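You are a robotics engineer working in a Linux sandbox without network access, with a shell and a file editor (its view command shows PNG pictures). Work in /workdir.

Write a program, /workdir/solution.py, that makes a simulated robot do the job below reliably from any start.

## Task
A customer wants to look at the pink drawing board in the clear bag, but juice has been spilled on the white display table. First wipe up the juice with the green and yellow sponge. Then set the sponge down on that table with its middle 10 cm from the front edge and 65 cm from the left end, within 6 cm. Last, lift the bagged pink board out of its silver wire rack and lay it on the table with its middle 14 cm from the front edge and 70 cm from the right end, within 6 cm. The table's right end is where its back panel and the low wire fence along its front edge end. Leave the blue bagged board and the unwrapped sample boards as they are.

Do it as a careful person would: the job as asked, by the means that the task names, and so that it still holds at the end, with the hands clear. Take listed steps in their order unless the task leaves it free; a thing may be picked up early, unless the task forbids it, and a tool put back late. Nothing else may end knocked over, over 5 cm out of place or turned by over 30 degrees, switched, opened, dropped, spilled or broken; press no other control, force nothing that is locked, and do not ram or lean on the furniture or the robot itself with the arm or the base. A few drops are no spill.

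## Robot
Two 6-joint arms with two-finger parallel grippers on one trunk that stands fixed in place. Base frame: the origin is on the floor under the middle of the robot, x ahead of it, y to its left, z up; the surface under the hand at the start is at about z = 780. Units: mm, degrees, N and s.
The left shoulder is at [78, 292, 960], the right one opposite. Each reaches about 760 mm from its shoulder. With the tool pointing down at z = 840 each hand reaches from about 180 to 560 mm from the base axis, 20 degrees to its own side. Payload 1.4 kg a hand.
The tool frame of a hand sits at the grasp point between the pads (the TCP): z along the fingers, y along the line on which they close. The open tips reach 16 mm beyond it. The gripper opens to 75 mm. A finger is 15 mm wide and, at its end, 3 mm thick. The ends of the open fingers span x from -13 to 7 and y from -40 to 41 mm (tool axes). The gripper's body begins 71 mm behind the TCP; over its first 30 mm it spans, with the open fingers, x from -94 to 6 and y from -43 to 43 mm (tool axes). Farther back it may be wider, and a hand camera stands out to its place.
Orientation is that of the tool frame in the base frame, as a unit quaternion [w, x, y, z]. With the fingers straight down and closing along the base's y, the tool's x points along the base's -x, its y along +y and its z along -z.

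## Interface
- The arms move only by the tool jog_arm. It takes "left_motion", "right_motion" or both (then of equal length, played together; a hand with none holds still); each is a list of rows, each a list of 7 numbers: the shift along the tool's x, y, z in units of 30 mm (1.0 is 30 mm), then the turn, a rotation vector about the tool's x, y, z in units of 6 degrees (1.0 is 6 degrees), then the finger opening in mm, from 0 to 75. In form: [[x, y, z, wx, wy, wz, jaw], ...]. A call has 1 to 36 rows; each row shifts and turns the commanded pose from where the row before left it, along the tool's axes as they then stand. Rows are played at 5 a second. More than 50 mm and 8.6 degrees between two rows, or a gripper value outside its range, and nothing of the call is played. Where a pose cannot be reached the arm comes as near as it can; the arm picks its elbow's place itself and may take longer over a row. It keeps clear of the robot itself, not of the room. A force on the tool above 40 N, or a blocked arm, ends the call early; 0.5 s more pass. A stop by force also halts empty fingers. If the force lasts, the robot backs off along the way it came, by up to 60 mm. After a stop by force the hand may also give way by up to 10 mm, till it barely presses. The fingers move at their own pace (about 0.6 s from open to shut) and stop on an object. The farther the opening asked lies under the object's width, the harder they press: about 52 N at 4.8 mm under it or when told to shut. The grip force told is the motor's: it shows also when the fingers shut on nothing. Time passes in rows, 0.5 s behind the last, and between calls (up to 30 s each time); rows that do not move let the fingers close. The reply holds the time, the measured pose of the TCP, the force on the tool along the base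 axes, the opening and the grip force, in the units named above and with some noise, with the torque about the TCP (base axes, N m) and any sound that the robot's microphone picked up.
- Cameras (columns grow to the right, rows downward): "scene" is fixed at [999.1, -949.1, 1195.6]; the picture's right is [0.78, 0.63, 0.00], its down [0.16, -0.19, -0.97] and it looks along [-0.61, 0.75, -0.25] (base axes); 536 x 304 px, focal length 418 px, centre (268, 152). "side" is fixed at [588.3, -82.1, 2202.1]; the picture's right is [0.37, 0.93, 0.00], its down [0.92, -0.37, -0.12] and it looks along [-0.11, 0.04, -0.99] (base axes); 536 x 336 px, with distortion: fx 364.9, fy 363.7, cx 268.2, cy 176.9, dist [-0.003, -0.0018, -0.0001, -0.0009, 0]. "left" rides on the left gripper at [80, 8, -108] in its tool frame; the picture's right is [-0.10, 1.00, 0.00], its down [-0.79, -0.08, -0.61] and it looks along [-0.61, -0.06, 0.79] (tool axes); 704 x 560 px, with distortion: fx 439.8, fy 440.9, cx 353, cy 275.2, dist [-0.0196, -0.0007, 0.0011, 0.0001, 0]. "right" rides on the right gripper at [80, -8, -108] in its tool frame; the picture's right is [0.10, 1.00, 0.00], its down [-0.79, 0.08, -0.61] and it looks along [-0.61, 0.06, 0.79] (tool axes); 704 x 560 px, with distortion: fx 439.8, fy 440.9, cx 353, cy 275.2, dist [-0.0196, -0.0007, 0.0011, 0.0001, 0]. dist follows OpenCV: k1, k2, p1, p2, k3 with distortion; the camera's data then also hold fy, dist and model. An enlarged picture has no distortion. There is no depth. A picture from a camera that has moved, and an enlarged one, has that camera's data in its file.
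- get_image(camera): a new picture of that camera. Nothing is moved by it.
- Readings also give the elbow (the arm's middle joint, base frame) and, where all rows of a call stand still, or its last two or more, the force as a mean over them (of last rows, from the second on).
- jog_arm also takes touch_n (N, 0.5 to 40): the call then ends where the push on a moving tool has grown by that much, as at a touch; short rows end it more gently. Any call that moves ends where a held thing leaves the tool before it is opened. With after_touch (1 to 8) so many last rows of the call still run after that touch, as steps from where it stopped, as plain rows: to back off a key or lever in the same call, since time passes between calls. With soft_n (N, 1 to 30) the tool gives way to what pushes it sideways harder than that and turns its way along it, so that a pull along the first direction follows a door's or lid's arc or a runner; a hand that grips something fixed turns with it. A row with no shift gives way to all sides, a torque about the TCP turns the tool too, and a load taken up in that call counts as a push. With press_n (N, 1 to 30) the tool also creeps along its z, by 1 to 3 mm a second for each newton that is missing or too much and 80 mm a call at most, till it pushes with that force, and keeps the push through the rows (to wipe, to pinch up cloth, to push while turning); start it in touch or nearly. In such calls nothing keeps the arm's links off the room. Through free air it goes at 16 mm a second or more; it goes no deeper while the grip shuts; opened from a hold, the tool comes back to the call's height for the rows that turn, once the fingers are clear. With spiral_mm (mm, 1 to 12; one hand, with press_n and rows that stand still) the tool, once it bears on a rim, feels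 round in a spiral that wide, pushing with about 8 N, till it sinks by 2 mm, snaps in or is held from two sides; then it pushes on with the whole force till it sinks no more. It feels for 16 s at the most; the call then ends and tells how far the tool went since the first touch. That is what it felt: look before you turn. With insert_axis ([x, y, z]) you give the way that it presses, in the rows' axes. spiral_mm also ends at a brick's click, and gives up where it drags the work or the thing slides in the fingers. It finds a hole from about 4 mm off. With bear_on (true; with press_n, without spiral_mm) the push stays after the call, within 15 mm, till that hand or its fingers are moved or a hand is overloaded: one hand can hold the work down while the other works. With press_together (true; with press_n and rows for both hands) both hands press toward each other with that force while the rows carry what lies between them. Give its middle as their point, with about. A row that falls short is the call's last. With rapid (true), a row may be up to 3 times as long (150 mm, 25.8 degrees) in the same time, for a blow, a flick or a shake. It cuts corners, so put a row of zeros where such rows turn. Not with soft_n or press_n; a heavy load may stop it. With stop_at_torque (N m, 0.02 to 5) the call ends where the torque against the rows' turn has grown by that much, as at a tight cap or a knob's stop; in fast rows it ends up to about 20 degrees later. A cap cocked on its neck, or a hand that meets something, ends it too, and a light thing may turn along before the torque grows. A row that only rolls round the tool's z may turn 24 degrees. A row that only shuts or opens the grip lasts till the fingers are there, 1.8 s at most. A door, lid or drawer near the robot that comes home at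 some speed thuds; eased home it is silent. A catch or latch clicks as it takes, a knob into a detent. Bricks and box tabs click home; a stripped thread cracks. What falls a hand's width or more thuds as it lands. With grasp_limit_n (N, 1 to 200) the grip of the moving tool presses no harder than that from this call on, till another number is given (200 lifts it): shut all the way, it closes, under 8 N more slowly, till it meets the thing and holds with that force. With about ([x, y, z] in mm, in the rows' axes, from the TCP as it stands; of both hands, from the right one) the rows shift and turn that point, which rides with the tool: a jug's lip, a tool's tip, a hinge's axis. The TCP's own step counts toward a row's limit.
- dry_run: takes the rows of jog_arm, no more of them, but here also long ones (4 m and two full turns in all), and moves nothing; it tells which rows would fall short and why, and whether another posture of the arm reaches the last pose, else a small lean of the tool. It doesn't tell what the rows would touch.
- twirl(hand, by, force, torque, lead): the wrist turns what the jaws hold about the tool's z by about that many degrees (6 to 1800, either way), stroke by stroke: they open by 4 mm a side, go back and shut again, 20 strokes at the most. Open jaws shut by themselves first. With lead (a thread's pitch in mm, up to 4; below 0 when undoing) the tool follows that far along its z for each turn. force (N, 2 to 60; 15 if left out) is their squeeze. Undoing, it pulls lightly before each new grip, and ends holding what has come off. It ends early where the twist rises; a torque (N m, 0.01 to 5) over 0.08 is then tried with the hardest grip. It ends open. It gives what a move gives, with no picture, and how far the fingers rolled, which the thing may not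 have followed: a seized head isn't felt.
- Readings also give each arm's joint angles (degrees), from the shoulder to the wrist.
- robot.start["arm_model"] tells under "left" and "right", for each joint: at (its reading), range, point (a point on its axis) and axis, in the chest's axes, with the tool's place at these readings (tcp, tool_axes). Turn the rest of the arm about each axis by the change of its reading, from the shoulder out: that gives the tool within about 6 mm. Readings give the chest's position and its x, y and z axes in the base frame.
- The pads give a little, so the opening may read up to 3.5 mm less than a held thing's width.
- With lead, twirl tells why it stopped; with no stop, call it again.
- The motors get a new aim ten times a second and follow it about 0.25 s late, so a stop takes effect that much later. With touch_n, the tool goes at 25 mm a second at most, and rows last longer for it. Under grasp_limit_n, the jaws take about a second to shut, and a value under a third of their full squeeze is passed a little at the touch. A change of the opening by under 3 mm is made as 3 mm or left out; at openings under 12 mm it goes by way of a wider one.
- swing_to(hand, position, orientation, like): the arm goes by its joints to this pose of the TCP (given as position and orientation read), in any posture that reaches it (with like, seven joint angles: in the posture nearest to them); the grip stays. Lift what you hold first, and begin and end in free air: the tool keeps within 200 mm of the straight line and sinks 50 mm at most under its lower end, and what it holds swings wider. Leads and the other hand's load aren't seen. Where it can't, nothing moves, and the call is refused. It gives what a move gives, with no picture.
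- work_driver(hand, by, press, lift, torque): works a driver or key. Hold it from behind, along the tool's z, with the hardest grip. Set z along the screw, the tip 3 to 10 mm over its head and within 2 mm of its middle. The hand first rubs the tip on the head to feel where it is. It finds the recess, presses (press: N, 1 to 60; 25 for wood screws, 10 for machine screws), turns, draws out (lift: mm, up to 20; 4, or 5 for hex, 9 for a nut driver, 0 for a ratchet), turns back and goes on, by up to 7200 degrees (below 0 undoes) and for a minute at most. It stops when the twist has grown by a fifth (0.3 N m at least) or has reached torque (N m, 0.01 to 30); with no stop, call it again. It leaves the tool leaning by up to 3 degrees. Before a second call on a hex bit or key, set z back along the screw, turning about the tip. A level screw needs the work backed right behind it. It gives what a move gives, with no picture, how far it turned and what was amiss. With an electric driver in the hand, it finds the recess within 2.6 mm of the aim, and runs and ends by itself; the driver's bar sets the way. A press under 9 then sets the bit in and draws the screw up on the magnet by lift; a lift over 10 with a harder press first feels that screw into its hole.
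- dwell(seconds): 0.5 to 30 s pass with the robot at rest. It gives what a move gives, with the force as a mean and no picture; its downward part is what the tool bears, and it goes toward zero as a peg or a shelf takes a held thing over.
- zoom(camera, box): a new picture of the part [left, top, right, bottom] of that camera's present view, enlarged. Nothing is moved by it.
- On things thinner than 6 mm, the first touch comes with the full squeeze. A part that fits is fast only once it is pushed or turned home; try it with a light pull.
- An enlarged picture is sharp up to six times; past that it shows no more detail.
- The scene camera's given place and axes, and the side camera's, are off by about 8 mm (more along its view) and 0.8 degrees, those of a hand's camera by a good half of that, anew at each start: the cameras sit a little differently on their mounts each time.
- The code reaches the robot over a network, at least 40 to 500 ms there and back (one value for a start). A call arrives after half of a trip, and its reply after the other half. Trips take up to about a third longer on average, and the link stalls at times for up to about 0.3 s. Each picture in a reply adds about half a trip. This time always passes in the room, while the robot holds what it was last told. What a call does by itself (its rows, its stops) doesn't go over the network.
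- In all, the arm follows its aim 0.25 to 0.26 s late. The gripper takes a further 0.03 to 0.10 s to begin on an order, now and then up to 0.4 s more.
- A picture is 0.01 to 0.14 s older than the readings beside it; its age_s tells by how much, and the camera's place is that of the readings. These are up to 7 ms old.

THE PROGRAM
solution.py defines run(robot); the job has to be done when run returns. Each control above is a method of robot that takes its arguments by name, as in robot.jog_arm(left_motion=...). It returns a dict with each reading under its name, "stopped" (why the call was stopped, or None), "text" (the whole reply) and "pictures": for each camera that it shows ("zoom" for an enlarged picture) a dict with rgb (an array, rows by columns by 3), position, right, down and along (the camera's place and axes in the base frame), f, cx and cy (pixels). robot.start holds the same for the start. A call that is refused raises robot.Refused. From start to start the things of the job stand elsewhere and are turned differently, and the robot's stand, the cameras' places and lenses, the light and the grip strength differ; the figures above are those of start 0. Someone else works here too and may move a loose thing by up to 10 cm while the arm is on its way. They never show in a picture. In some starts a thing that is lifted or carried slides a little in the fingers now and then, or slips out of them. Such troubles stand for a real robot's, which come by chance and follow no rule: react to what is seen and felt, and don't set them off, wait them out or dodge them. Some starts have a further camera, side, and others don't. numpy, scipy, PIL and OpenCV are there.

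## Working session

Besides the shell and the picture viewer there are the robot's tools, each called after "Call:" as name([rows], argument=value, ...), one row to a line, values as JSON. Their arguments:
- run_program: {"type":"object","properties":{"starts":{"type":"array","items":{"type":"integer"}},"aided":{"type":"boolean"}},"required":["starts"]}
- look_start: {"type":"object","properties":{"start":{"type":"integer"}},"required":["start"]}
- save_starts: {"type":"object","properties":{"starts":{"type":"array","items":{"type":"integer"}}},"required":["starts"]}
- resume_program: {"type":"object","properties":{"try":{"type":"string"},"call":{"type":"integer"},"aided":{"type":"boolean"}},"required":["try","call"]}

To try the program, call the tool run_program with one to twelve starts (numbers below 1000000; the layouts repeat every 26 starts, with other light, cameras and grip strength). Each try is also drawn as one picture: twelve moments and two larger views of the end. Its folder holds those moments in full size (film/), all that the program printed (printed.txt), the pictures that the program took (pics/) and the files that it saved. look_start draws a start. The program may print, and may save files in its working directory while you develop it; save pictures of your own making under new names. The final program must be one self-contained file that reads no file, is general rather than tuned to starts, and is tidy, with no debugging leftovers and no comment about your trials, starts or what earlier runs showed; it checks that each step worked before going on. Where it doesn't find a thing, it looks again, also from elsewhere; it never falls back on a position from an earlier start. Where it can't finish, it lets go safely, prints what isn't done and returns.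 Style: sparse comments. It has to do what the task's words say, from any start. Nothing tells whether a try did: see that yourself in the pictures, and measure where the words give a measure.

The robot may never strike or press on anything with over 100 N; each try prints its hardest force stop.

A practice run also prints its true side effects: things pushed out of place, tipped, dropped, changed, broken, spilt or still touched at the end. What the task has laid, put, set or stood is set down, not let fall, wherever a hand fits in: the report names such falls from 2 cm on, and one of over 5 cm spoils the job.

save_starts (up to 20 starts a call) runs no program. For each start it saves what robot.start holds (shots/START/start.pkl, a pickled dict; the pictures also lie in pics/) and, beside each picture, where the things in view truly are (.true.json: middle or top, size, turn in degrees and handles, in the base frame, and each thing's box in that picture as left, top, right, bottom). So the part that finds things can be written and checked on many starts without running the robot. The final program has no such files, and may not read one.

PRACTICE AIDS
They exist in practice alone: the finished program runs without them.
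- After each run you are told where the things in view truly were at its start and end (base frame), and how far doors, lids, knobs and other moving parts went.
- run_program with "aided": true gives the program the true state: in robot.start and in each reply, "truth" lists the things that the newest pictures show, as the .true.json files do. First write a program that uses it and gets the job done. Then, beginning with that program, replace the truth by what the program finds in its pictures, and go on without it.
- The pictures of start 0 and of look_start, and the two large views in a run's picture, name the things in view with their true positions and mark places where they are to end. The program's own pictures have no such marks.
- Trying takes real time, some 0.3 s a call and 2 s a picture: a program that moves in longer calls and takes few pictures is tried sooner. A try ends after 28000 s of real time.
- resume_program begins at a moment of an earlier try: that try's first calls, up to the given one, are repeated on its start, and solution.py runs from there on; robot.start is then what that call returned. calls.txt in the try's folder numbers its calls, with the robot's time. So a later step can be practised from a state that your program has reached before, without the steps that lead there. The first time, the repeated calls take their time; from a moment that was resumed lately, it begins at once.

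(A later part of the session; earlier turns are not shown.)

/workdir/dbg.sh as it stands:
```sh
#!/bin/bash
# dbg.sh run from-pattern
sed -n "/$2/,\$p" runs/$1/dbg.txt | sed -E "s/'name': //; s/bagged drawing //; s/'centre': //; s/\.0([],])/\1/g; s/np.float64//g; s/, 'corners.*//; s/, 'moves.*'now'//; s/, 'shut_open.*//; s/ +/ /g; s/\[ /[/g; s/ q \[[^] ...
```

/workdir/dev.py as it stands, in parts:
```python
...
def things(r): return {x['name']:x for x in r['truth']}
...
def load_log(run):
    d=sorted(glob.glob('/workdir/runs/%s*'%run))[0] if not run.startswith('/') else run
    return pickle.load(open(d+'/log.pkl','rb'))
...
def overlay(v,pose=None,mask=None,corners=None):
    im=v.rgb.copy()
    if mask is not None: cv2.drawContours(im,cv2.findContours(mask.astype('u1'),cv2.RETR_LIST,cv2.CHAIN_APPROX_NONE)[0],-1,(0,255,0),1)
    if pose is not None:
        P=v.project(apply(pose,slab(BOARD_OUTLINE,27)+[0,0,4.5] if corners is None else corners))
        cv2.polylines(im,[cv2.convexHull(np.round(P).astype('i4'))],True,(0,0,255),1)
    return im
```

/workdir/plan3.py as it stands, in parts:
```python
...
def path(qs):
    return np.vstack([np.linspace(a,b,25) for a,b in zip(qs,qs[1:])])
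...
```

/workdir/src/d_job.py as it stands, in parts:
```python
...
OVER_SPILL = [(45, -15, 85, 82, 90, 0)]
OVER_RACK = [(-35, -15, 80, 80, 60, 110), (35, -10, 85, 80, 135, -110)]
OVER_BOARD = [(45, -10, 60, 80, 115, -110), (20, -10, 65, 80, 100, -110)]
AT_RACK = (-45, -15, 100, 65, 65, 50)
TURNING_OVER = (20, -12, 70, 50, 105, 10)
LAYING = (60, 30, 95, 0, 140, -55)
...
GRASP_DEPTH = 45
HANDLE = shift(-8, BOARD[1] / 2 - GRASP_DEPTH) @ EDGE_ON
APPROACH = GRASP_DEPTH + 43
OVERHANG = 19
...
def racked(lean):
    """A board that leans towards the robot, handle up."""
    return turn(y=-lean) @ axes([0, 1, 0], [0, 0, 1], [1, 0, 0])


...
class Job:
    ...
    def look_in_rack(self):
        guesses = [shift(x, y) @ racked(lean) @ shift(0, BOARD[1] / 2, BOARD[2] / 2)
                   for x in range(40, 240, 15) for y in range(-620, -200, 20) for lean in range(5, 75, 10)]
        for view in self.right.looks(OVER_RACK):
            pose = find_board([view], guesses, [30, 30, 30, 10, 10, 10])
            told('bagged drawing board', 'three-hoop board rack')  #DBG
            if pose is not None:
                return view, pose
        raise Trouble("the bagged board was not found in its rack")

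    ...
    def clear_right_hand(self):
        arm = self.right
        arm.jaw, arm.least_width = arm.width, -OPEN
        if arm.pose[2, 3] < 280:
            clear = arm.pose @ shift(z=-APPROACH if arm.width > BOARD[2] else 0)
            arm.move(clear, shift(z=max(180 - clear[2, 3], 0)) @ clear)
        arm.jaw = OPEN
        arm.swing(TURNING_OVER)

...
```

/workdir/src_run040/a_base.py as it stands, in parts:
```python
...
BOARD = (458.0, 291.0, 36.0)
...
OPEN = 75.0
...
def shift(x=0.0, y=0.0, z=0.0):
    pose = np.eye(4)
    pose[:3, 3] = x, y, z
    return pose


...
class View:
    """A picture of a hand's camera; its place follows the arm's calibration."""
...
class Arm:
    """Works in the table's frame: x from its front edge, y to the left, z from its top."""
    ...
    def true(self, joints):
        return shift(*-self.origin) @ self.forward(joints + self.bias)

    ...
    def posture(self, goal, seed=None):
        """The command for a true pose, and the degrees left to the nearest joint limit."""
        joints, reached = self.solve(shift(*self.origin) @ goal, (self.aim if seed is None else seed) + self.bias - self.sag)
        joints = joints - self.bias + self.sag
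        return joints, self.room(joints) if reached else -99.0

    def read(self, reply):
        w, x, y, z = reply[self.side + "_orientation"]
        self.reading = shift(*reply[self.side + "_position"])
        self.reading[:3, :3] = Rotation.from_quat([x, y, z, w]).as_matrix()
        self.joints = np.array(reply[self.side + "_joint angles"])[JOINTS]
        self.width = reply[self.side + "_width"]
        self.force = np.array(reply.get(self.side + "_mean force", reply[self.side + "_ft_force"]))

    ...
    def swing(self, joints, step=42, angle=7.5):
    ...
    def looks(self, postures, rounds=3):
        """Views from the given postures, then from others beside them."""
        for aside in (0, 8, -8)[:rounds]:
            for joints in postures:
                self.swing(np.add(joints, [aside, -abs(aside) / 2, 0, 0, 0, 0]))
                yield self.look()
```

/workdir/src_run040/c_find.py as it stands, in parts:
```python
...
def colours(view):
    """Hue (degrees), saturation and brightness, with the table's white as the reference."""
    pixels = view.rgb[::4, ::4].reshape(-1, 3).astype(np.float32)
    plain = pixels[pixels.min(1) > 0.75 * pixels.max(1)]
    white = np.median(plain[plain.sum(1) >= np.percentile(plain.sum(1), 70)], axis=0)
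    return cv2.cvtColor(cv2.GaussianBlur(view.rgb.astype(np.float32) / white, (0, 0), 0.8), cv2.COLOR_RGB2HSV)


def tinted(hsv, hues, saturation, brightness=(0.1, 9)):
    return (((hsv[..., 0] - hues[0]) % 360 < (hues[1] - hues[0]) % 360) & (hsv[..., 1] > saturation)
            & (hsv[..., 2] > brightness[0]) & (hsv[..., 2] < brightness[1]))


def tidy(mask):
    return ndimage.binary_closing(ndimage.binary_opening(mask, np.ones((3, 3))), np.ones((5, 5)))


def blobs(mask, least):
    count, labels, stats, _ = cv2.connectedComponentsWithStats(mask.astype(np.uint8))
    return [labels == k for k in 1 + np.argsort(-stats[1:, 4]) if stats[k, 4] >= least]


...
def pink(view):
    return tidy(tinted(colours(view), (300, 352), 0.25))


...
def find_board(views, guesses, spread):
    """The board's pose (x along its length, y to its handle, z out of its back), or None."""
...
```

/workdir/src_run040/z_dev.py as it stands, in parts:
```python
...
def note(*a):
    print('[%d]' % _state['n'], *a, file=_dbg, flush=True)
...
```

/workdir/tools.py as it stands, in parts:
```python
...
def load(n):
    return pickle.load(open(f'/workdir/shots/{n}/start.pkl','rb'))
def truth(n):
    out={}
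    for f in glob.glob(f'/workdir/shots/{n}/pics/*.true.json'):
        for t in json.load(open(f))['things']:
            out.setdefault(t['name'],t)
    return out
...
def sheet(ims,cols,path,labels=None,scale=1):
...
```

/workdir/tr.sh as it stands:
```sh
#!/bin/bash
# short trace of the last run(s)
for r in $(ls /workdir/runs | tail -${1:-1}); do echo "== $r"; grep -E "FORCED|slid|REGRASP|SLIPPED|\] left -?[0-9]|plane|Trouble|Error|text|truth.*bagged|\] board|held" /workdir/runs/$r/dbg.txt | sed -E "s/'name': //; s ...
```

```bash
cd /workdir && ./tr.sh 3 2600
```

```text
== 050_start1003
[3] board [30.8 -420.1 130.9]  [45.3 -0.5 35. ] misfit 0.6 score 0.64 | [3] T[418, -422, 908], yaw: -90, tilt: 128 | [5] board [30. -419.7 128. ]  [45.5 -0.7 34.8] misfit 1.0 score 0.64 | [5] T[418, -422, 908], yaw: -90, tilt: 128 | [7] board [30.6 -420.1 130.3]  [45.2 -0.5 35.2] misfit 0.7 score 0.64 | [7] T[418, -422, 908], yaw: -90, tilt: 128 | [14] slid 0.0 | [14] FORCED 2 4 0 | [15] text [heard: thud] | [15] SLIPPED board | [18] board [145.9 139.9 19.2]  [23.5 0.5 -52.2] misfit 0.4 score 0.07 | [20] board [106.2 149. 78.7]  [33.1 -23. -40.8] misfit 0.8 score 0.0 | [22] board [93.1 136.8 21.2]  [-1.6 4.6 -57.1] misfit 2.6 score 0.19 | [24] board [119. 99.8 64.1]  [-11.6 -7.5 -55.6] misfit 4.4 score 0.0 | [26] board [93.2 143.7 22.4]  [-2.5 1.2 -57.2] misfit 3.1 score 0.14 | [28] board [115.3 134.9 88.2]  [-21.1 -5.3 -53. ] misfit 2.9 score -0.05 | [30] board [50.5 -398.1 108.2]  [34.6 1.7 45.6] misfit 0.6 score 0.93 | [30] T[437, -401, 883], yaw: -89, tilt: 143 | [32] board [50.7 -398.8 104.5]  [34.2 1.3 45.9] misfit 1.2 score 0.93 | [32] T[437, -401, 883], yaw: -89, tilt: 143 | [34] board [50. -398.4 107.1]  [34.2 1.6 46. ] misfit 1.1 score 0.93 | [34] T[437, -401, 883], yaw: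 -89, tilt: 143 | [39] text [heard: pop] | [41] slid 0.0 | [44] slid -0.2 | [47] slid -0.2 | [56] board [77.4 26.6 164.5]  [-25. -3.3 -51.5] misfit 1.1 score 0.77 | [56] plane 0 -3 | [56] T[472, 29, 941], yaw: 90, tilt: 26 | [56] held [-9.3 3.2 0.6 0.4 -3.7 -0.1] | [61] T[485, 42, 809], yaw: 91, tilt: 5 | [64] T[483, 43, 798], yaw: 91, tilt: 0 | [67] board [82.8 41.1 27.6]  [0.8 2.8 -57.2] misfit 0.7 score 0.98 | [67] plane 3 -10 | [73] board [123.2 34.2 27.4]  [0.2 2.9 -57.2] misfit 0.6 score 0.9 | [73] plane 3 -9 | [76] board [131.3 33.5 10.4]  [-9. -1.4 -56.6] misfit 1.5 score 0.78 | [76] plane 9 8 | [81] board [130.4 33.3 27.2]  [0.2 3.1 -57.2] misfit 0.7 score 0.91 | [81] plane 3 -9 | 
== 051_start1003
[3] board [30.8 -420.1 130.9]  [45.3 -0.5 35. ] misfit 0.6 score 0.64 | [3] T[418, -422, 908], yaw: -90, tilt: 128 | [5] board [29.9 -419.8 128.2]  [45.5 -0.7 34.8] misfit 1.0 score 0.64 | [5] T[418, -422, 908], yaw: -90, tilt: 128 | [7] board [30.6 -420. 130.2]  [45.2 -0.5 35.2] misfit 0.8 score 0.64 | [7] T[418, -422, 908], yaw: -90, tilt: 128 | [14] slid 17.1 | [14] REGRASP | [21] left -1.0175943259215068 | [24] FORCED 2 1 0 | [27] slid 28.0 | [27] REGRASP | [34] left 29.430261913914215 | [35] SLIPPED board | [39] board [146.6 141.7 19.6]  [20.9 0.5 -53.3] misfit 0.4 score 0.07 | [41] board [106.2 147.3 82. ]  [21.3 -7.4 -52.7] misfit 0.5 score 0.07 | [43] board [76.5 127. 76.6]  [-9.5 7.1 -56.1] misfit 2.7 score 0.19 | [45] board [146.8 111.9 19.7]  [-11.2 -12.5 -54.8] misfit 5.3 score 0.19 | [47] board [91.5 146.1 21. ]  [-1.5 0.9 -57.3] misfit 3.2 score 0.13 | [49] board [107.9 150.8 24. ]  [-8.2 -6.6 -56.3] misfit 3.1 score 0.12 | [51] board [79.1 -413. 107.7]  [34.9 -1.5 45.4] misfit 0.6 score 0.92 | [51] T[466, -415, 884], yaw: -91, tilt: 143 | [53] board [79.6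 -413.2 104.1]  [34.4 -1.6 45.8] misfit 1.1 score 0.9 | [53] T[466, -415, 884], yaw: -91, tilt: 143 | [55] board [79.1 -413.1 106.3]  [34.8 -1.6 45.5] misfit 0.5 score 0.89 | [55] T[466, -415, 884], yaw: -91, tilt: 143 | [62] slid 0.0 | [65] slid -0.3 | [68] slid 3.5 | [77] board [76.7 26.2 165. ]  [-24.7 -3.2 -51.6] misfit 0.9 score 0.76 | [77] plane 0 -2 | [77] T[472, 28, 941], yaw: 89, tilt: 26 | [77] held [-10.7 3. 1.2 0.4 -4.2 -0. ] | [82] T[485, 43, 810], yaw: 90, tilt: 5 | [86] T[482, 43, 798], yaw: 90, tilt: 0 | [89] board [81.5 41.5 27.1]  [0.6 2.7 -57.2] misfit 0.8 score 0.98 | [89] plane 3 -9 | [95] board [125.3 32.2 27.7]  [-0.1 3.1 -57.2] misfit 0.7 score 0.9 | [95] plane 3 -10 | [100] board [125.3 32.5 27. ]  [0.1 3. -57.2] misfit 0.6 score 0.9 | [100] plane 3 -9 | 
== 052_start1003
[3] board [30.8 -420.1 131. ]  [45.3 -0.5 35.1] misfit 0.6 score 0.64 | [3] T[418, -422, 908], yaw: -90, tilt: 128 | [5] board [30.1 -419.8 128.1]  [45.5 -0.7 34.9] misfit 0.9 score 0.64 | [5] T[418, -422, 908], yaw: -90, tilt: 128 | [7] board [30.7 -420.1 130.4]  [45.2 -0.5 35.2] misfit 0.7 score 0.64 | [7] T[418, -422, 908], yaw: -90, tilt: 128 | [14] slid 0.0 | [17] slid 0.2 | [17] FORCED 3 0 0 | [18] text [heard: thud] | [18] SLIPPED board | [21] board [164.5 144.2 19.9]  [1.5 -0.2 -57.3] misfit 0.4 score 0.1 | [23] board [106.2 143.7 83. ]  [22.9 -8.3 -51.9] misfit 0.6 score 0.04 | [25] board [88.9 147. 21.6]  [-0.5 2. -57.3] misfit 2.3 score 0.17 | [27] board [148.4 102.8 20.6]  [-14.4 -6.9 -55. ] misfit 4.9 score 0.19 | [29] board [94.6 141.2 22. ]  [-3. 1.4 -57.2] misfit 3.4 score 0.14 | [31] board [118.2 147.8 21.1]  [-10.4 -8.6 -55.7] misfit 3.2 score 0.11 | [33] board [55.1 -404.7 108.8]  [34.7 0. 45.6] misfit 0.7 score 0.93 | [33] T[442, -407, 884], yaw: -92, tilt: 143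 | [35] board [55.2 -405.4 105.1]  [34.4 -0.3 45.9] misfit 1.3 score 0.93 | [35] T[442, -407, 884], yaw: -92, tilt: 143 | [37] board [54.6 -404.9 107.5]  [34.3 -0.1 45.9] misfit 1.1 score 0.93 | [37] T[442, -407, 884], yaw: -92, tilt: 143 | [44] slid -0.7 | [47] slid -0.7 | [50] slid 3.5 | [59] board [80.6 15.1 162.8]  [-25.1 -2.5 -51.4] misfit 1.0 score 0.73 | [59] plane 1 -2 | [59] T[476, 17, 940], yaw: 85, tilt: 26 | [59] held [-12.6 2.7 -6.3 0.6 -9.1 0.1] | [64] T[491, 42, 809], yaw: 90, tilt: 4 | [67] T[489, 42, 798], yaw: 90, tilt: 0 | [70] board [88.8 40.1 27.7]  [0.7 2.9 -57.2] misfit 0.8 score 0.95 | [70] plane 3 -10 | [76] board [120.5 35.8 27.4]  [0.1 3.1 -57.2] misfit 0.7 score 0.9 | [76] plane 3 -9 | [79] board [130. 34.7 26.9]  [0.2 3. -57.2] misfit 0.6 score 0.89 | [79] plane 3 -9 | [84] board [129.9 34.8 26.9]  [0.4 3.1 -57.2] misfit 0.7 score 0.9 | [84] plane 3 -9 | 
```

```bash
cd /workdir && cat > tr.sh <<'E'
#!/bin/bash
for r in $(ls /workdir/runs | tail -${1:-1}); do echo "== $r"; grep -E "FORCED|slid|REGRASP|SLIPPED|\] left -?[0-9]|Trouble:|Error|text|truth.*(bagged|rack)|held" /workdir/runs/$r/dbg.txt | sed -E "s/^\[[0-9]+\] *//; s/'name': //; s/bagged drawing //; s/'centre': //; s/\.0([],])/\1/g; s/np.float64//g; s/ +/ /g; s/\[ /[/g; s/, 'foot_top.*//; s/truth \{'board', /T/; s/truth \{'three-hoop board rack', /R/; s/'//g; s/, yaw://; s/, tilt://; s/(left -?[0-9]+)\..*/\1/" | uniq | cut -c1-120 | awk '{printf "%s | ", $0} END {print ""}' | cut -c1-${2:-2500}; done
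E
python case.py 042_start66673 'FORCE=[(2,4,0),(4,3,0)]'
```

```text
(no output)
```

Call:
resume_program(try="042_start66673", call=84, aided=true)

```text
start 66673: the program ran to its end; ended at 345 s after 131 calls; force stops 0; side effects: none; picture: runs/053_start66673/film.png
truly, at the start (base frame, mm): sponge middle [436.0, 346.0, 796.0]; display table front top [535.0, 450.0, 780.0], turned -90.0 degrees; bagged drawing board middle [418.0, -372.0, 908.0], turned -90.0 degrees; three-hoop board rack middle [583.0, -416.0, 864.0], turned -90.0 degrees; small gift box lid middle [770.0, 25.0, 848.0], turned -86.0 degrees; small gift box middle [770.0, 25.0, 819.0], turned -86.0 degrees; carded letter set middle [406.0, -58.0, 524.0], turned -90.0 degrees; carded letter set middle [393.0, -54.0, 524.0], turned -90.0 degrees; carded letter set middle [381.0, -50.0, 524.0], turned -90.0 degrees; carded letter set middle [368.0, -58.0, 524.0], turned -90.0 degrees; carded letter set middle [356.0, -54.0, 524.0], turned -90.0 degrees; carded letter set middle [343.0, -50.0, 524.0], turned -90.0 degrees; header card middle [421.0, -624.0, 922.0], turned to 14.2 degrees (shut 0.0, open 90.0)
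truly, at the end (base frame, mm): sponge middle [504.0, 498.0, 796.0]; display table front top [535.0, 450.0, 780.0], turned -90.0 degrees; bagged drawing board middle [529.0, 73.0, 798.0], turned 91.0 degrees
truly, parts that move: header card turns from 0 (shut) to 90 (open) degrees: 14.2 at the start, -71.9 to 40.7 on the way, 0.8 at the end
```

```bash
cd /workdir && python case.py 040_start10102 'FORCE=[(3,0,0),(6,3,0),(8,2,0)]'
```

```text
(no output)
```

Call:
resume_program(try="040_start10102", call=71, aided=true)

```text
start 10102: the program ran to its end; ended at 220 s after 80 calls; force stops 0; side effects: board front was dropped, not set down; picture: runs/054_start10102/film.png
truly, at the start (base frame, mm): sponge middle [506.0, 294.0, 796.0]; display table front top [585.0, 350.0, 780.0], turned -90.0 degrees; bagged drawing board middle [468.0, -472.0, 908.0], turned -90.0 degrees
truly, at the end (base frame, mm): sponge middle [552.0, 398.0, 796.0]; display table front top [585.0, 350.0, 780.0], turned -90.0 degrees; bagged drawing board middle [480.0, -374.0, 869.0], turned -98.0 degrees; header card middle [436.0, -602.0, 918.0], turned to -60.3 degrees (shut 0.0, open 90.0); three-hoop board rack middle [631.0, -511.0, 864.0], turned -91.0 degrees
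truly, parts that move: header card turns from 0 (shut) to 90 (open) degrees: 14.2 at the start, -60.3 to 24.6 on the way, -60.3 at the end; eraser slider slides from 0 (shut) to 250 (open) mm: 0 at the start, 0 to 0 on the way, 0 at the end
Not done: lay the board on the table, check the sponge's place (a pose is out of the right arm's reach).
The hands are not clear (a pose is out of the right arm's reach).
```

```bash
cd /workdir && python case.py 023_start30 'FORCE=[(3,0,0),(5,1,0),(8,4,0)]'
```

```text
(no output)
```

Call:
resume_program(try="023_start30", call=67, aided=true)

```text
start 30: the program ran to its end; ended at 237 s after 112 calls; force stops 0; side effects: board front was dropped, not set down; bagged drawing board was let fall 15 cm into its place; picture: runs/055_start30/film.png
truly, at the start (base frame, mm): sponge middle [472.0, 240.0, 796.0]; display table front top [535.0, 350.0, 780.0], turned -90.0 degrees; bagged drawing board middle [418.0, -472.0, 908.0], turned -90.0 degrees
truly, at the end (base frame, mm): sponge middle [499.0, 404.0, 796.0]; display table front top [535.0, 350.0, 780.0], turned -90.0 degrees; bagged drawing board middle [444.0, -460.0, 931.0], turned -89.0 degrees; header card middle [450.0, -713.0, 941.0], turned to -0.6 degrees (shut 0.0, open 90.0); three-hoop board rack middle [582.0, -515.0, 864.0], turned -89.0 degrees; tall gift box lid middle [315.0, -865.0, 962.0], turned -72.0 degrees; tall gift box middle [315.0, -865.0, 931.0], turned -72.0 degrees; large shallow gift box lid middle [289.0, -868.0, 863.0], turned -87.0 degrees
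truly, parts that move: header card turns from 0 (shut) to 90 (open) degrees: 14.2 at the start, -23.2 to 29.2 on the way, -0.6 at the end; eraser slider slides from 0 (shut) to 250 (open) mm: 0 at the start, 0 to 0 on the way, 0 at the end
Not done: lay the board on the table, check the sponge's place (a steady hold on the board was not found).
The hands are not clear (75.1 is not a number from 0 to 75).
```

```bash
cd /workdir && ./tr.sh 3 2000
```

```text
== 053_start66673
T[418, -372, 908] -90 128 | R[583, -416, 864] -90 0 | T[418, -372, 908] -90 128 | slid 30.0 | REGRASP | left -0 | FORCED 2 4 0 | slid 27.2 | REGRASP | left 43 | SLIPPED board | T[467, -360, 884] -92 143 | slid 0.5 | FORCED 4 3 0 | SLIPPED board | T[453, -360, 883] -87 143 | slid 0.5 | slid 8.7 | slid 12.9 | T[480, 89, 930] 97 27 | held [-2.8 4.2 -11.2 1.2 3. 0.5] | T[491, 80, 806] 92 3 | T[489, 81, 798] 92 0 | 
== 054_start10102
T[468, -472, 908] -90 128 | slid 19.2 | REGRASP | left -0 | slid -0.6 | FORCED 3 0 0 | SLIPPED board | T[489, -468, 884] -90 143 | slid -3.6 | FORCED 6 3 0 | text [heard: thud] | SLIPPED board | T[480, -374, 869] -98 161 | <run_path>.Trouble: a pose is out of the right arms reach | 
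== 055_start30
T[418, -472, 908] -90 128 | slid 0.4 | FORCED 3 0 0 | text [heard: thud] | SLIPPED board | T[439, -473, 884] -90 143 | slid -2.8 | FORCED 5 1 0 | SLIPPED board | T[439, -472, 884] -89 143 | slid -3.5 | slid -2.9 | FORCED 8 4 0 | text [heard: thud] | SLIPPED board | T[444, -460, 931] -89 90 | <run_path>.Trouble: a steady hold on the board was not found | 
```

```bash
cd /workdir && tail -32 runs/054_start10102/dbg.txt | grep -vE "^ +(File|~|step|self|_run|for |grasp|arm\.|raise|\^|return)" | sed -E "s/ +/ /g; s/np.float64//g" | cut -c1-190; grep -E "\] board|unreach" runs/054_start10102/dbg.txt | tail -5| sed -E "s/ +/ /g"; echo; grep -E "\] board|right play" runs/055_start30/dbg.txt | tail -9 | sed -E "s/ +/ /g" | cut -c1-170; python - <<'E'
from dev import *
import glob
ims=[]
for r,n in(('054',3),('055',3)):
    fs=sorted(glob.glob('/workdir/runs/%s_*/pics/*_right.png'%r))[-n:]
    ims.append(np.hstack([cv2.resize(cv2.imread(f),(470,374)) for f in fs]))
cv2.imwrite('/tmp/s.png',np.vstack(ims))
E
```

```text
[79] right play 11 {} p [-147.9 -351.7 184.3] err [ 1.9 2.5 -2.9 -0.3 0.7 0.7] q [-51.6 -71.7 169.7 11.7 48.9 54.7] F [1.2 0.6 3.4] w 74.9 
[80] board [ 35.1 -378.5 81.8] axes [ 7. 54.3 -17. ] [ 9. 15.8 54.3] misfit 1.2 score 0.81
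[80] truth {'name': 'bagged drawing board', 'centre': [480.0, -374.0, 869.0], 'yaw': -98.0, 'tilt': 161, 'foot_top_z': [767.0, 971.0]}
[80] unreachable [-145.6 -355.2 154.1] [-50. -69.2 175.3 4.5 51.7 54.8] -0.3496915864340906
[80] Traceback (most recent call last):
<run_path>.Trouble: a pose is out of the right arm's reach

[80] unreachable [-229.7 -339. 214.2] [-115.2 -38.5 151.5 97.6 23.1 -57.9] -9.647170186541274
[80] cpu 4.153605243
[76] board [ 81.7 -119.8 13.8] axes [ 8.1 -56.7 -1. ] [ -2.5 0.6 -57.2] misfit 5.2 score 0.18
[78] board [ 36.1 -377.1 94.6] axes [ 7.1 53.7 -18.7] [ 7.3 17.8 54. ] misfit 0.7 score 0.79
[80] board [ 35.1 -378.5 81.8] axes [ 7. 54.3 -17. ] [ 9. 15.8 54.3] misfit 1.2 score 0.81
[80] unreachable [-145.6 -355.2 154.1] [-50. -69.2 175.3 4.5 51.7 54.8] -0.3496915864340906
[80] unreachable [-229.7 -339. 214.2] [-115.2 -38.5 151.5 97.6 23.1 -57.9] -9.647170186541274

[103] board [ 110.4 -458.8 49.2] axes [ 6.9 55.3 -13.3] [28.2 8.3 49.2] misfit 2.7 score 0.58
[104] right play 8 {} p [ -49.6 -425.1 142.1] err [ 0.5 0.6 0.4 0.1 0.4 -0. ] q [-44.3 -19.1 159.3 -15. 63.5 58.7] F [ 1.3 -5.1 1.1] w 75.1 
[105] board [ 109.7 -444.1 34.9] axes [ 14.9 47.7 -28. ] [26.8 19.2 46.9] misfit 2.8 score 0.38
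[106] right play 3 {} p [ -53.9 -484.5 234.5] err [ 4.4 -0.4 -0. 0.2 0. 0.2] q [-60.2 -4.3 120.4 33.3 39.6 44.7] F [-1.2 7.6 -3. ] w 75.1 
[107] right play 7 {} p [ -35.2 -359.7 438.5] err [ 1.6 -0.9 0.7 0.3 0.1 0.2] q [-34.6 -14.9 79.9 80.1 60. 110.4] F [-0.6 -3. 1.8] w 75.1 
[108] board [ 111. -458.8 75.5] axes [ 0.9 57.1 -4.7] [34.9 3.2 45.3] misfit 1.8 score 0.55
[109] right play 8 {} p [ -36.2 -454.4 240.8] err [0.5 1.7 1.6 0.3 0.3 0.5] q [-50. -15.2 127. 25.8 54.1 54.4] F [ 2. -1.7 2. ] w 75.1 
[110] board [ 107.6 -439.4 80.4] axes [ 8.7 53.6 -18.2] [35.4 9.3 44.1] misfit 4.3 score 0.67
[111] right play 1 {} p [ -36.2 -454.4 240.8] err [0.5 1.7 1.6 0.3 0.3 0.5] q [-50. -15.2 127. 25.8 54.1 54.4] F [ 2.4 -1.7 1.6] w 75.1 
```

View /tmp/s.png

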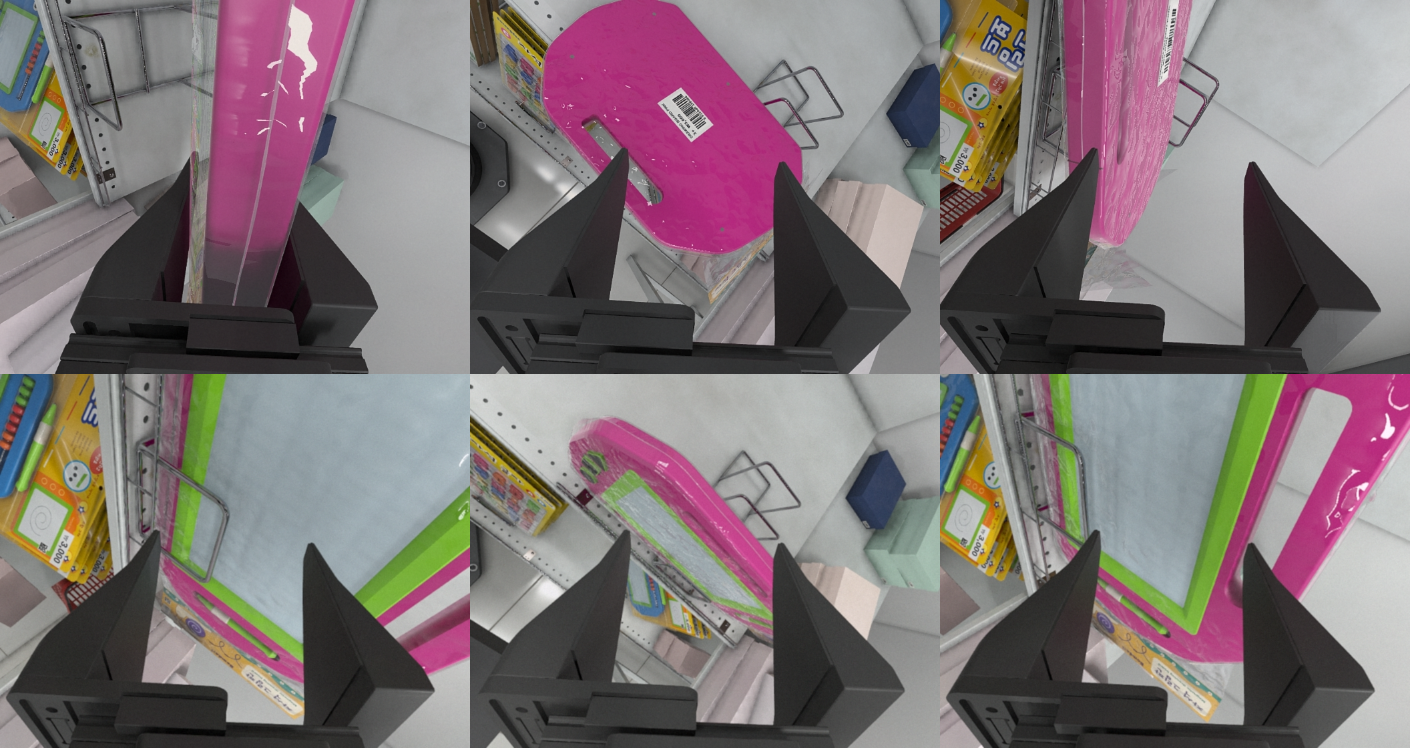

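```bash
cd /workdir && python - <<'E'
from dev import *
st=pickle.load(open('exp/state_040_start1003.pkl','rb'))
arm=Arm.__new__(Arm); arm.__dict__.update(st['right']); arm.bias=arm.bias*0; arm.origin=np.array([0,0,780.])
for x,y,z,lean in((255,-380,380,42),(250,-370,370,45),(240,-370,380,45),(260,-360,390,40)):
    g=racked(lean)@HANDLE; g[:3,3]=x,y,z
    q,r=arm.posture(g,np.array(AT_RACK,float)); print(x,y,z,lean,q,round(r),(g@arm.eye)[:3,3])
for q in OVER_RACK: print((arm.true(np.array(q,float))@arm.eye)[:3,2:].T*[[100],[1]])
E
```

```text
255 -380 380 42 [-56.  -24.   91.7  85.6  56.3  42.2] 2 [ 177.5 -300.8  454.7]
250 -370 370 45 [-57.6 -29.1  98.5  82.4  53.3  41.9] 6 [ 168.7 -290.8  440.6]
240 -370 380 45 [-61.3 -28.   94.9  87.5  51.7  37.7] 1 [ 158.7 -290.8  450.6]
260 -360 390 40 [-48.2 -24.6  88.4  87.   61.4  49.4] 1 [ 185.1 -280.8  467.4]
[[  29.1  -34.5  -89.2]
 [ 311.7 -315.1  558.9]]
[[  23.2   -4.5  -97.2]
 [ 338.8 -253.3  549.7]]
```

```bash
cd /workdir && python - <<'E'
p='src/d_job.py'
s=open(p).read()
def rep(a,b):
    global s
    assert s.count(a)==1,(s.count(a),a)
    s=s.replace(a,b)
rep("""OVER_RACK = [(-35, -15, 80, 80, 60, 110), (35, -10, 85, 80, 135, -110)]
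""","""AT_RACK = (-52, -26, 98, 80, 57, 45)
OVER_RACK = [(-35, -15, 80, 80, 60, 110), AT_RACK, (35, -10, 85, 80, 135, -110), AT_RACK]
""")
rep("AT_RACK = (-45, -15, 100, 65, 65, 50)\n","")
rep("APPROACH = GRASP_DEPTH + 43","APPROACH = GRASP_DEPTH + 32")
rep("""        for view in self.right.looks(OVER_RACK):
            pose = find_board([view], guesses, [30, 30, 30, 10, 10, 10])
""","""        views = self.right.looks(OVER_RACK)
        for above, aslant in zip(views, views):
            pose = find_board([above, aslant], guesses, [30, 30, 30, 10, 10, 10])
""")
rep("""                return view, pose
""","""                return above, pose
""")
rep("""        arm.jaw, arm.least_width = arm.width, -OPEN
        if arm.pose[2, 3] < 280:
            clear = arm.pose @ shift(z=-APPROACH if arm.width > BOARD[2] else 0)
""","""        arm.jaw, arm.least_width = np.clip(arm.width, 0, OPEN), -OPEN
        if arm.pose[2, 3] < 280:
            clear = arm.pose @ shift(z=-APPROACH)
            if arm.width < BOARD[2] or arm.posture(clear)[1] < 2:
                clear = arm.pose
""")
open(p,'w').write(s)
E
grep -n "\.width\b" src/*.py | grep -v DBG | cut -c1-150
cat > exp/views.py <<'E'
def probe(self):
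    arm = self.right
    for aside in (0, 8, -8):
        for q in OVER_RACK:
            q = np.add(q, [aside, -abs(aside) / 2, 0, 0, 0, 0])
            arm.swing(q); note('at', q, arm.pose[:3, 3])
Job.lay_board = probe
E
python case.py 023_start30 "$(cat exp/views.py)"
```

```text
src/a_base.py:150:        self.aim, self.jaw, self.least_width = self.joints, min(self.width, OPEN), -OPEN
src/a_base.py:192:        self.width = reply[self.side + "_width"]
src/a_base.py:260:        if self.width < self.least_width or "left the tool" in (stopped or ""):
src/d_job.py:377:        arm.jaw, arm.least_width = np.clip(arm.width, 0, OPEN), -OPEN
src/d_job.py:380:            if arm.width < BOARD[2] or arm.posture(clear)[1] < 2:
src/d_job.py:414:        if arm.width > arm.least_width > 0:
src/z_dev.py:18:            note('   inhand', apply(inverse(arm.reading), t['centre']), 'w', arm.width, t['centre'], t.get('yaw'), t.get('tilt'), t.ge
```

Call:
resume_program(try="023_start30", call=67, aided=true)

```text
start 30: the program ran to its end; ended at 170 s after 12 calls; force stops 0; side effects: none; picture: runs/056_start30/film.png
truly, at the start (base frame, mm): sponge middle [472.0, 240.0, 796.0]; display table front top [535.0, 350.0, 780.0], turned -90.0 degrees; bagged drawing board middle [418.0, -472.0, 908.0], turned -90.0 degrees
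truly, at the end (base frame, mm): sponge middle [499.0, 404.0, 796.0]; display table front top [535.0, 350.0, 780.0], turned -90.0 degrees; bagged drawing board middle [418.0, -472.0, 908.0], turned -90.0 degrees; header card middle [421.0, -724.0, 922.0], turned to 14.2 degrees (shut 0.0, open 90.0)
truly, parts that move: header card turns from 0 (shut) to 90 (open) degrees: 14.2 at the start, 14.2 to 14.2 on the way, 14.2 at the end
```

```bash
cd /workdir && grep -E "\] at|text" runs/$(ls runs | tail -1)/dbg.txt | sed -E "s/ +/ /g"; python case.py 023_start30 'FORCE=[(3,0,0),(5,1,0),(8,4,0)]'
```

```text
[1] at [-35. -15. 80. 80. 60. 110.] [ -37.4 -359.7 438. ]
[2] at [-52. -26. 98. 80. 57. 45.] [-125.3 -376.7 358.2]
[3] at [ 35. -10. 85. 80. 135. -110.] [ -20.2 -256.4 426.9]
[4] at [-52. -26. 98. 80. 57. 45.] [-127. -378.4 360.4]
[5] at [-27. -19. 80. 80. 60. 110.] [ -50.4 -311.1 455.4]
[6] at [-44. -30. 98. 80. 57. 45.] [-126.5 -338.6 371.5]
[7] at [ 43. -14. 85. 80. 135. -110.] [ -41.9 -225.2 443.3]
[8] at [-44. -30. 98. 80. 57. 45.] [-128.2 -340.1 370.4]
[9] at [-43. -19. 80. 80. 60. 110.] [ -63.6 -388.3 453.5]
[10] at [-60. -30. 98. 80. 57. 45.] [-145.2 -396.7 373.8]
[11] at [ 27. -14. 85. 80. 135. -110.] [ -33.2 -307.7 442.2]
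[12] at [-60. -30. 98. 80. 57. 45.] [-146.8 -395.1 370.2]
```

Call:
resume_program(try="023_start30", call=67, aided=true)

```text
start 30: the program ran to its end; ended at 387 s after 173 calls; force stops 0; side effects: board front was dropped, not set down; bagged drawing board was let fall 15 cm into its place; picture: runs/057_start30/film.png
truly, at the start (base frame, mm): sponge middle [472.0, 240.0, 796.0]; display table front top [535.0, 350.0, 780.0], turned -90.0 degrees; bagged drawing board middle [418.0, -472.0, 908.0], turned -90.0 degrees
truly, at the end (base frame, mm): sponge middle [499.0, 404.0, 796.0]; display table front top [535.0, 350.0, 780.0], turned -90.0 degrees; bagged drawing board middle [467.0, -465.0, 931.0], turned -91.0 degrees
truly, parts that move: header card turns from 0 (shut) to 90 (open) degrees: 14.2 at the start, -27.7 to 14.2 on the way, -6.4 at the end
Not done: lay the board on the table, check the sponge's place (a steady hold on the board was not found).
```

```bash
cd /workdir && python case.py 040_start10102 'FORCE=[(3,0,0),(6,3,0),(8,2,0)]'
```

```text
(no output)
```

Call:
resume_program(try="040_start10102", call=71, aided=true)

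```text
start 10102: the program ran to its end; ended at 220 s after 56 calls; force stops 0; side effects: none; picture: runs/058_start10102/film.png
truly, at the start (base frame, mm): sponge middle [506.0, 294.0, 796.0]; display table front top [585.0, 350.0, 780.0], turned -90.0 degrees; bagged drawing board middle [468.0, -472.0, 908.0], turned -90.0 degrees
truly, at the end (base frame, mm): sponge middle [552.0, 398.0, 796.0]; display table front top [585.0, 350.0, 780.0], turned -90.0 degrees; bagged drawing board middle [571.0, -463.0, 911.0], turned -89.0 degrees
truly, parts that move: header card turns from 0 (shut) to 90 (open) degrees: 14.2 at the start, 3.3 to 14.2 on the way, 11.9 at the end
Not done: lay the board on the table, check the sponge's place (the bagged board was not found in its rack).
```

```bash
cd /workdir && ./tr.sh 2 2000
```

```text
== 057_start30
T[418, -472, 908] -90 128 | slid 0.7 | FORCED 3 0 0 | text [heard: thud] | SLIPPED board | T[442, -441, 883] -92 143 | slid -3.6 | FORCED 5 1 0 | SLIPPED board | T[441, -443, 883] -88 143 | slid -4.1 | FORCED 8 4 0 | text [heard: thud] | SLIPPED board | T[467, -465, 931] -91 90 | <run_path>.Trouble: a steady hold on the board was not found | 
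== 058_start10102
T[468, -472, 908] -90 128 | slid -0.4 | text [stopped in row 5 (right hand): the held thing left the tool; the commanded pose is now the measured one] | right play 7 {} p [-12.2 -481.9 344.9] err [-2.5 -25.3 21.4 1.3 -0.9 -0.4] q [-44.4 3.2 80.3 55. 60.4 57.5] F [0.1 -1.1  | SLIPPED board | T[571, -463, 911] -89 52 | <run_path>.Trouble: the bagged board was not found in its rack | 
```

```bash
cd /workdir && ./dbg.sh 058_start10102 "inhand" 170 | head -12;  grep -E "\] board" runs/058_start10102/dbg.txt | tail -4| sed -E "s/ +/ /g"; echo; grep -E "\] board" runs/057_start30/dbg.txt | tail -9 | sed -E "s/ +/ /g" | cut -c1-170; python - <<'E'
from dev import *
import glob
ims=[]
fs=sorted(glob.glob('/workdir/runs/058_*/pics/*_right.png'))[-4:-2]+[sorted(glob.glob('/workdir/runs/058_*/film/*.png'))[-1]]
ims.append(np.hstack([cv2.resize(cv2.imread(f),(470,374)) for f in fs]))
fs=sorted(glob.glob('/workdir/runs/057_*/pics/*_right.png'))[-3:]
ims.append(np.hstack([cv2.resize(cv2.imread(f),(470,374)) for f in fs]))
cv2.imwrite('/tmp/s.png',np.vstack(ims))
E
```

```text
[14] inhand [29. -16.1 121.5] w 35.3 [468, -471, 908] -90.0 128 [781, 1035] [12.6]
[15] right play 5 p [-29. -479.7 251.4] err [1.6 -30.1 8.7 6.3 0.1 1.9] F [-3.4 1.4 -8.8] w 35.3 
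[17] inhand [24.4 -18.8 122.2] w 35.3 [472, -470, 946] -91.0 127 [815, 1077] [3.3]
[17] slid -0.4
[18] text ['stopped in row 5 (right hand): the held thing left the tool; the commanded pose is now the measured one']
[18] right play 7 p [-12.2 -481.9 344.9] err [-2.5 -25.3 21.4 1.3 -0.9 -0.4] F [0.1 -1.1 -0.4] w 0.0 stopped in row 5 (right hand): the held thing left the tool; the comm
[18] SLIPPED board
[19] right play 13 p [-17.8 -217.4 480.4] err [1.4 -0. 0.9 0.1 0.8 0.1] F [0.2 -1.2 1.1] w 74.6 
[20] left play 1 p [-84.9 170. 510.2] err [0.5 -1.1 1. 0.1 -0. -0.5] F [0.4 0.2 -0.3] w 74.9 
[21] board [37.7 -57.9 160.5] axes [-17.5 -51. -19.4] [4.5 19. -53.9] misfit 3.1 score -0.02
[22] left play 3 p [-52.2 258.5 466.8] err [-0.4 -0.1 -0.9 -0.4 0.1 -0.1] F [-1.3 -0.5 -2.7] w 74.9 
[23] board [99. -43.4 29.5] axes [-38.2 -42.7 -0.1] [27.2 -24.2 -44.3] misfit 2.5 score 0.0
[43] board [ 193.2 -468.8 110.8] axes [-0.1 57.3 1.7] [56.6 -0.2 9.2] misfit 2.3 score 0.35
[47] board [ 54.1 -452.9 123.2] axes [ 2.7 57.2 -2. ] [57. -2.5 5.5] misfit 3.3 score 0.26
[51] board [ 148. -479.7 44.1] axes [-1.3 57.3 0.9] [21.4 -0.3 53.1] misfit 0.3 score 0.26
[55] board [ 146.4 -467.3 109.3] axes [-5.1 55.7 12.2] [41.1 -5. 39.7] misfit 3.3 score 0.3

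[142] board [ 49.9 -445.2 165.4] axes [-1.9 56.8 7.5] [56.4 0.5 10.3] misfit 2.4 score 0.05
[146] board [ 134.8 -482.2 156.2] axes [ 2.1 57.3 -0.4] [52.8 -1.8 22.3] misfit 1.2 score 0.38
[150] board [ 128. -478.4 154.2] axes [ 1.8 57.3 -0. ] [53.8 -1.7 19.8] misfit 1.3 score 0.43
[152] board [ 119.2 -489.9 168.8] axes [ 2.6 57.2 -1.5] [53.7 -1.9 20. ] misfit 0.8 score 0.33
[157] board [ 47.9 -441.8 166.8] axes [-2.5 56.7 7.8] [56.2 0.9 11. ] misfit 2.3 score 0.08
[161] board [ 50.2 -444.9 165. ] axes [-1.8 56.8 7.1] [56.4 0.4 10.4] misfit 2.2 score 0.05
[165] board [ 43.8 -433.9 168.2] axes [-3.4 56.6 8.1] [56. 1.6 12.1] misfit 2.5 score 0.05
[169] board [ 128.8 -478.5 154.9] axes [ 2. 57.3 -0.2] [53.6 -1.8 20.1] misfit 1.5 score 0.45
[171] board [ 119.1 -490.6 170.9] axes [ 3. 57.2 -2.1] [53.5 -2.1 20.4] misfit 1.2 score 0.36
```

View /tmp/s.png

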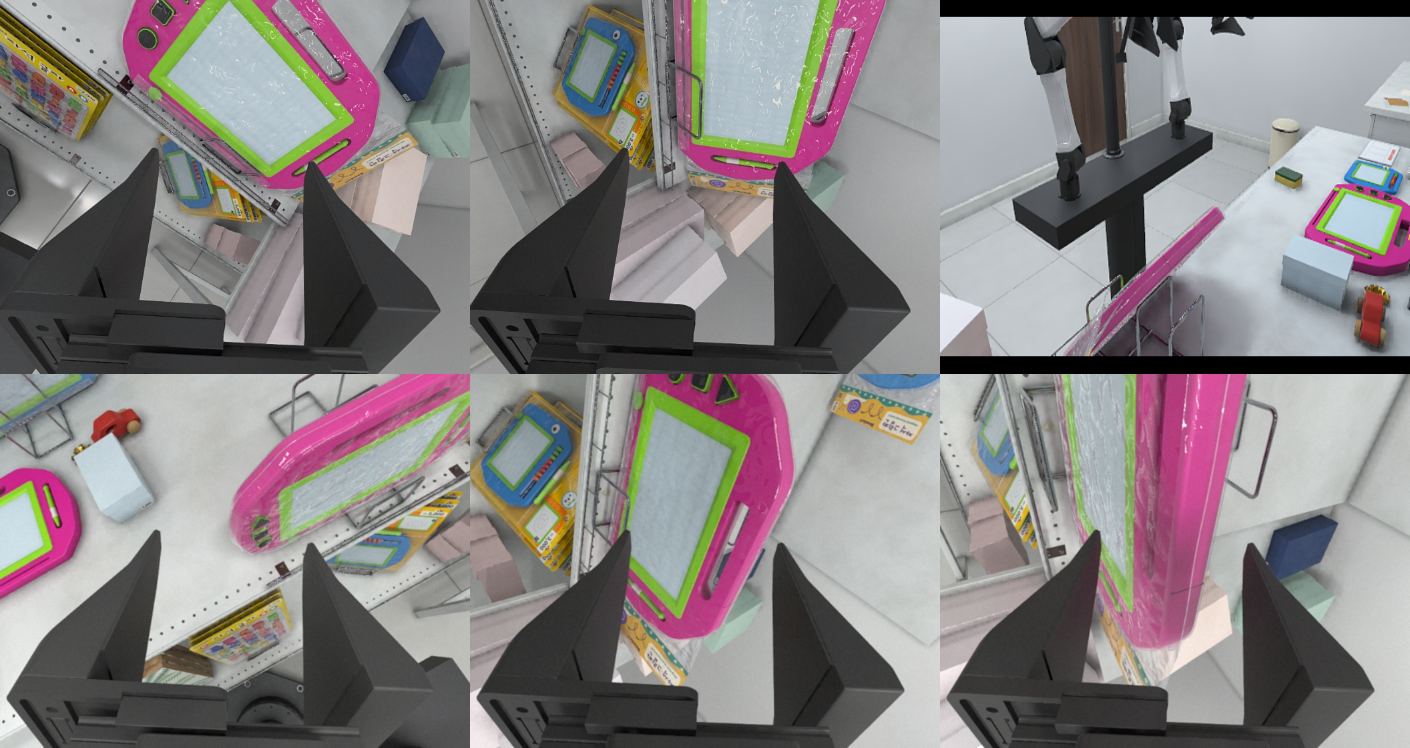

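```bash
cd /workdir && cat >> dev.py <<'E'
def resumed(run):
    """hand views of a resumed run, by call number, with the truth"""
    d=sorted(glob.glob('/workdir/runs/%s_*'%run))[0]; L=load_log(d)
    st=pickle.load(open(glob.glob('/workdir/exp/state_*_%s.pkl'%d.split('_')[-1])[0],'rb')); arms={}
    for s in('left','right'): arms[s]=Arm.__new__(Arm); arms[s].__dict__.update(st[s])
    V={};T={}
    for name,k,r,n in L[1:]:
        if 'left_position' in r:
            for a in arms.values(): a.read(r)
        if name=='get_image':
            V[n]=View(arms[k['camera']],r['pictures'][k['camera']]); T[n]=things(r)
    return arms,V,T
E
cat > /tmp/u.py <<'E'
import sys; sys.path.insert(0,'/workdir')
from dev import *
import dev
ims=[]
def board_mask(view):
    mask = pink(view).astype(np.uint8)
    for frame in blobs(tinted(colours(view), (65, 125), 0.2), 300):
        cv2.fillConvexPoly(mask, cv2.convexHull(cv2.findNonZero(frame.astype(np.uint8))), 1)
    return tidy(mask)
for run,ks in(('057',(140,142,146,152)),('046',(22,25)),('055',(108,110))):
    arms,V,T=resumed(run); print(run,[k for k in V if k>min(ks)-5])
    for k in ks:
        if k in V: ims.append(overlay(V[k],None,board_mask(V[k])))
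sheet(ims,4,'/tmp/s.png',None,0.5)
E
python /tmp/u.py
```

```text
057 [136, 138, 140, 142, 144, 146, 148, 150, 152, 155, 157, 159, 161, 163, 165, 167, 169, 171]
046 [18, 22, 25]
055 [105, 108, 110]
```

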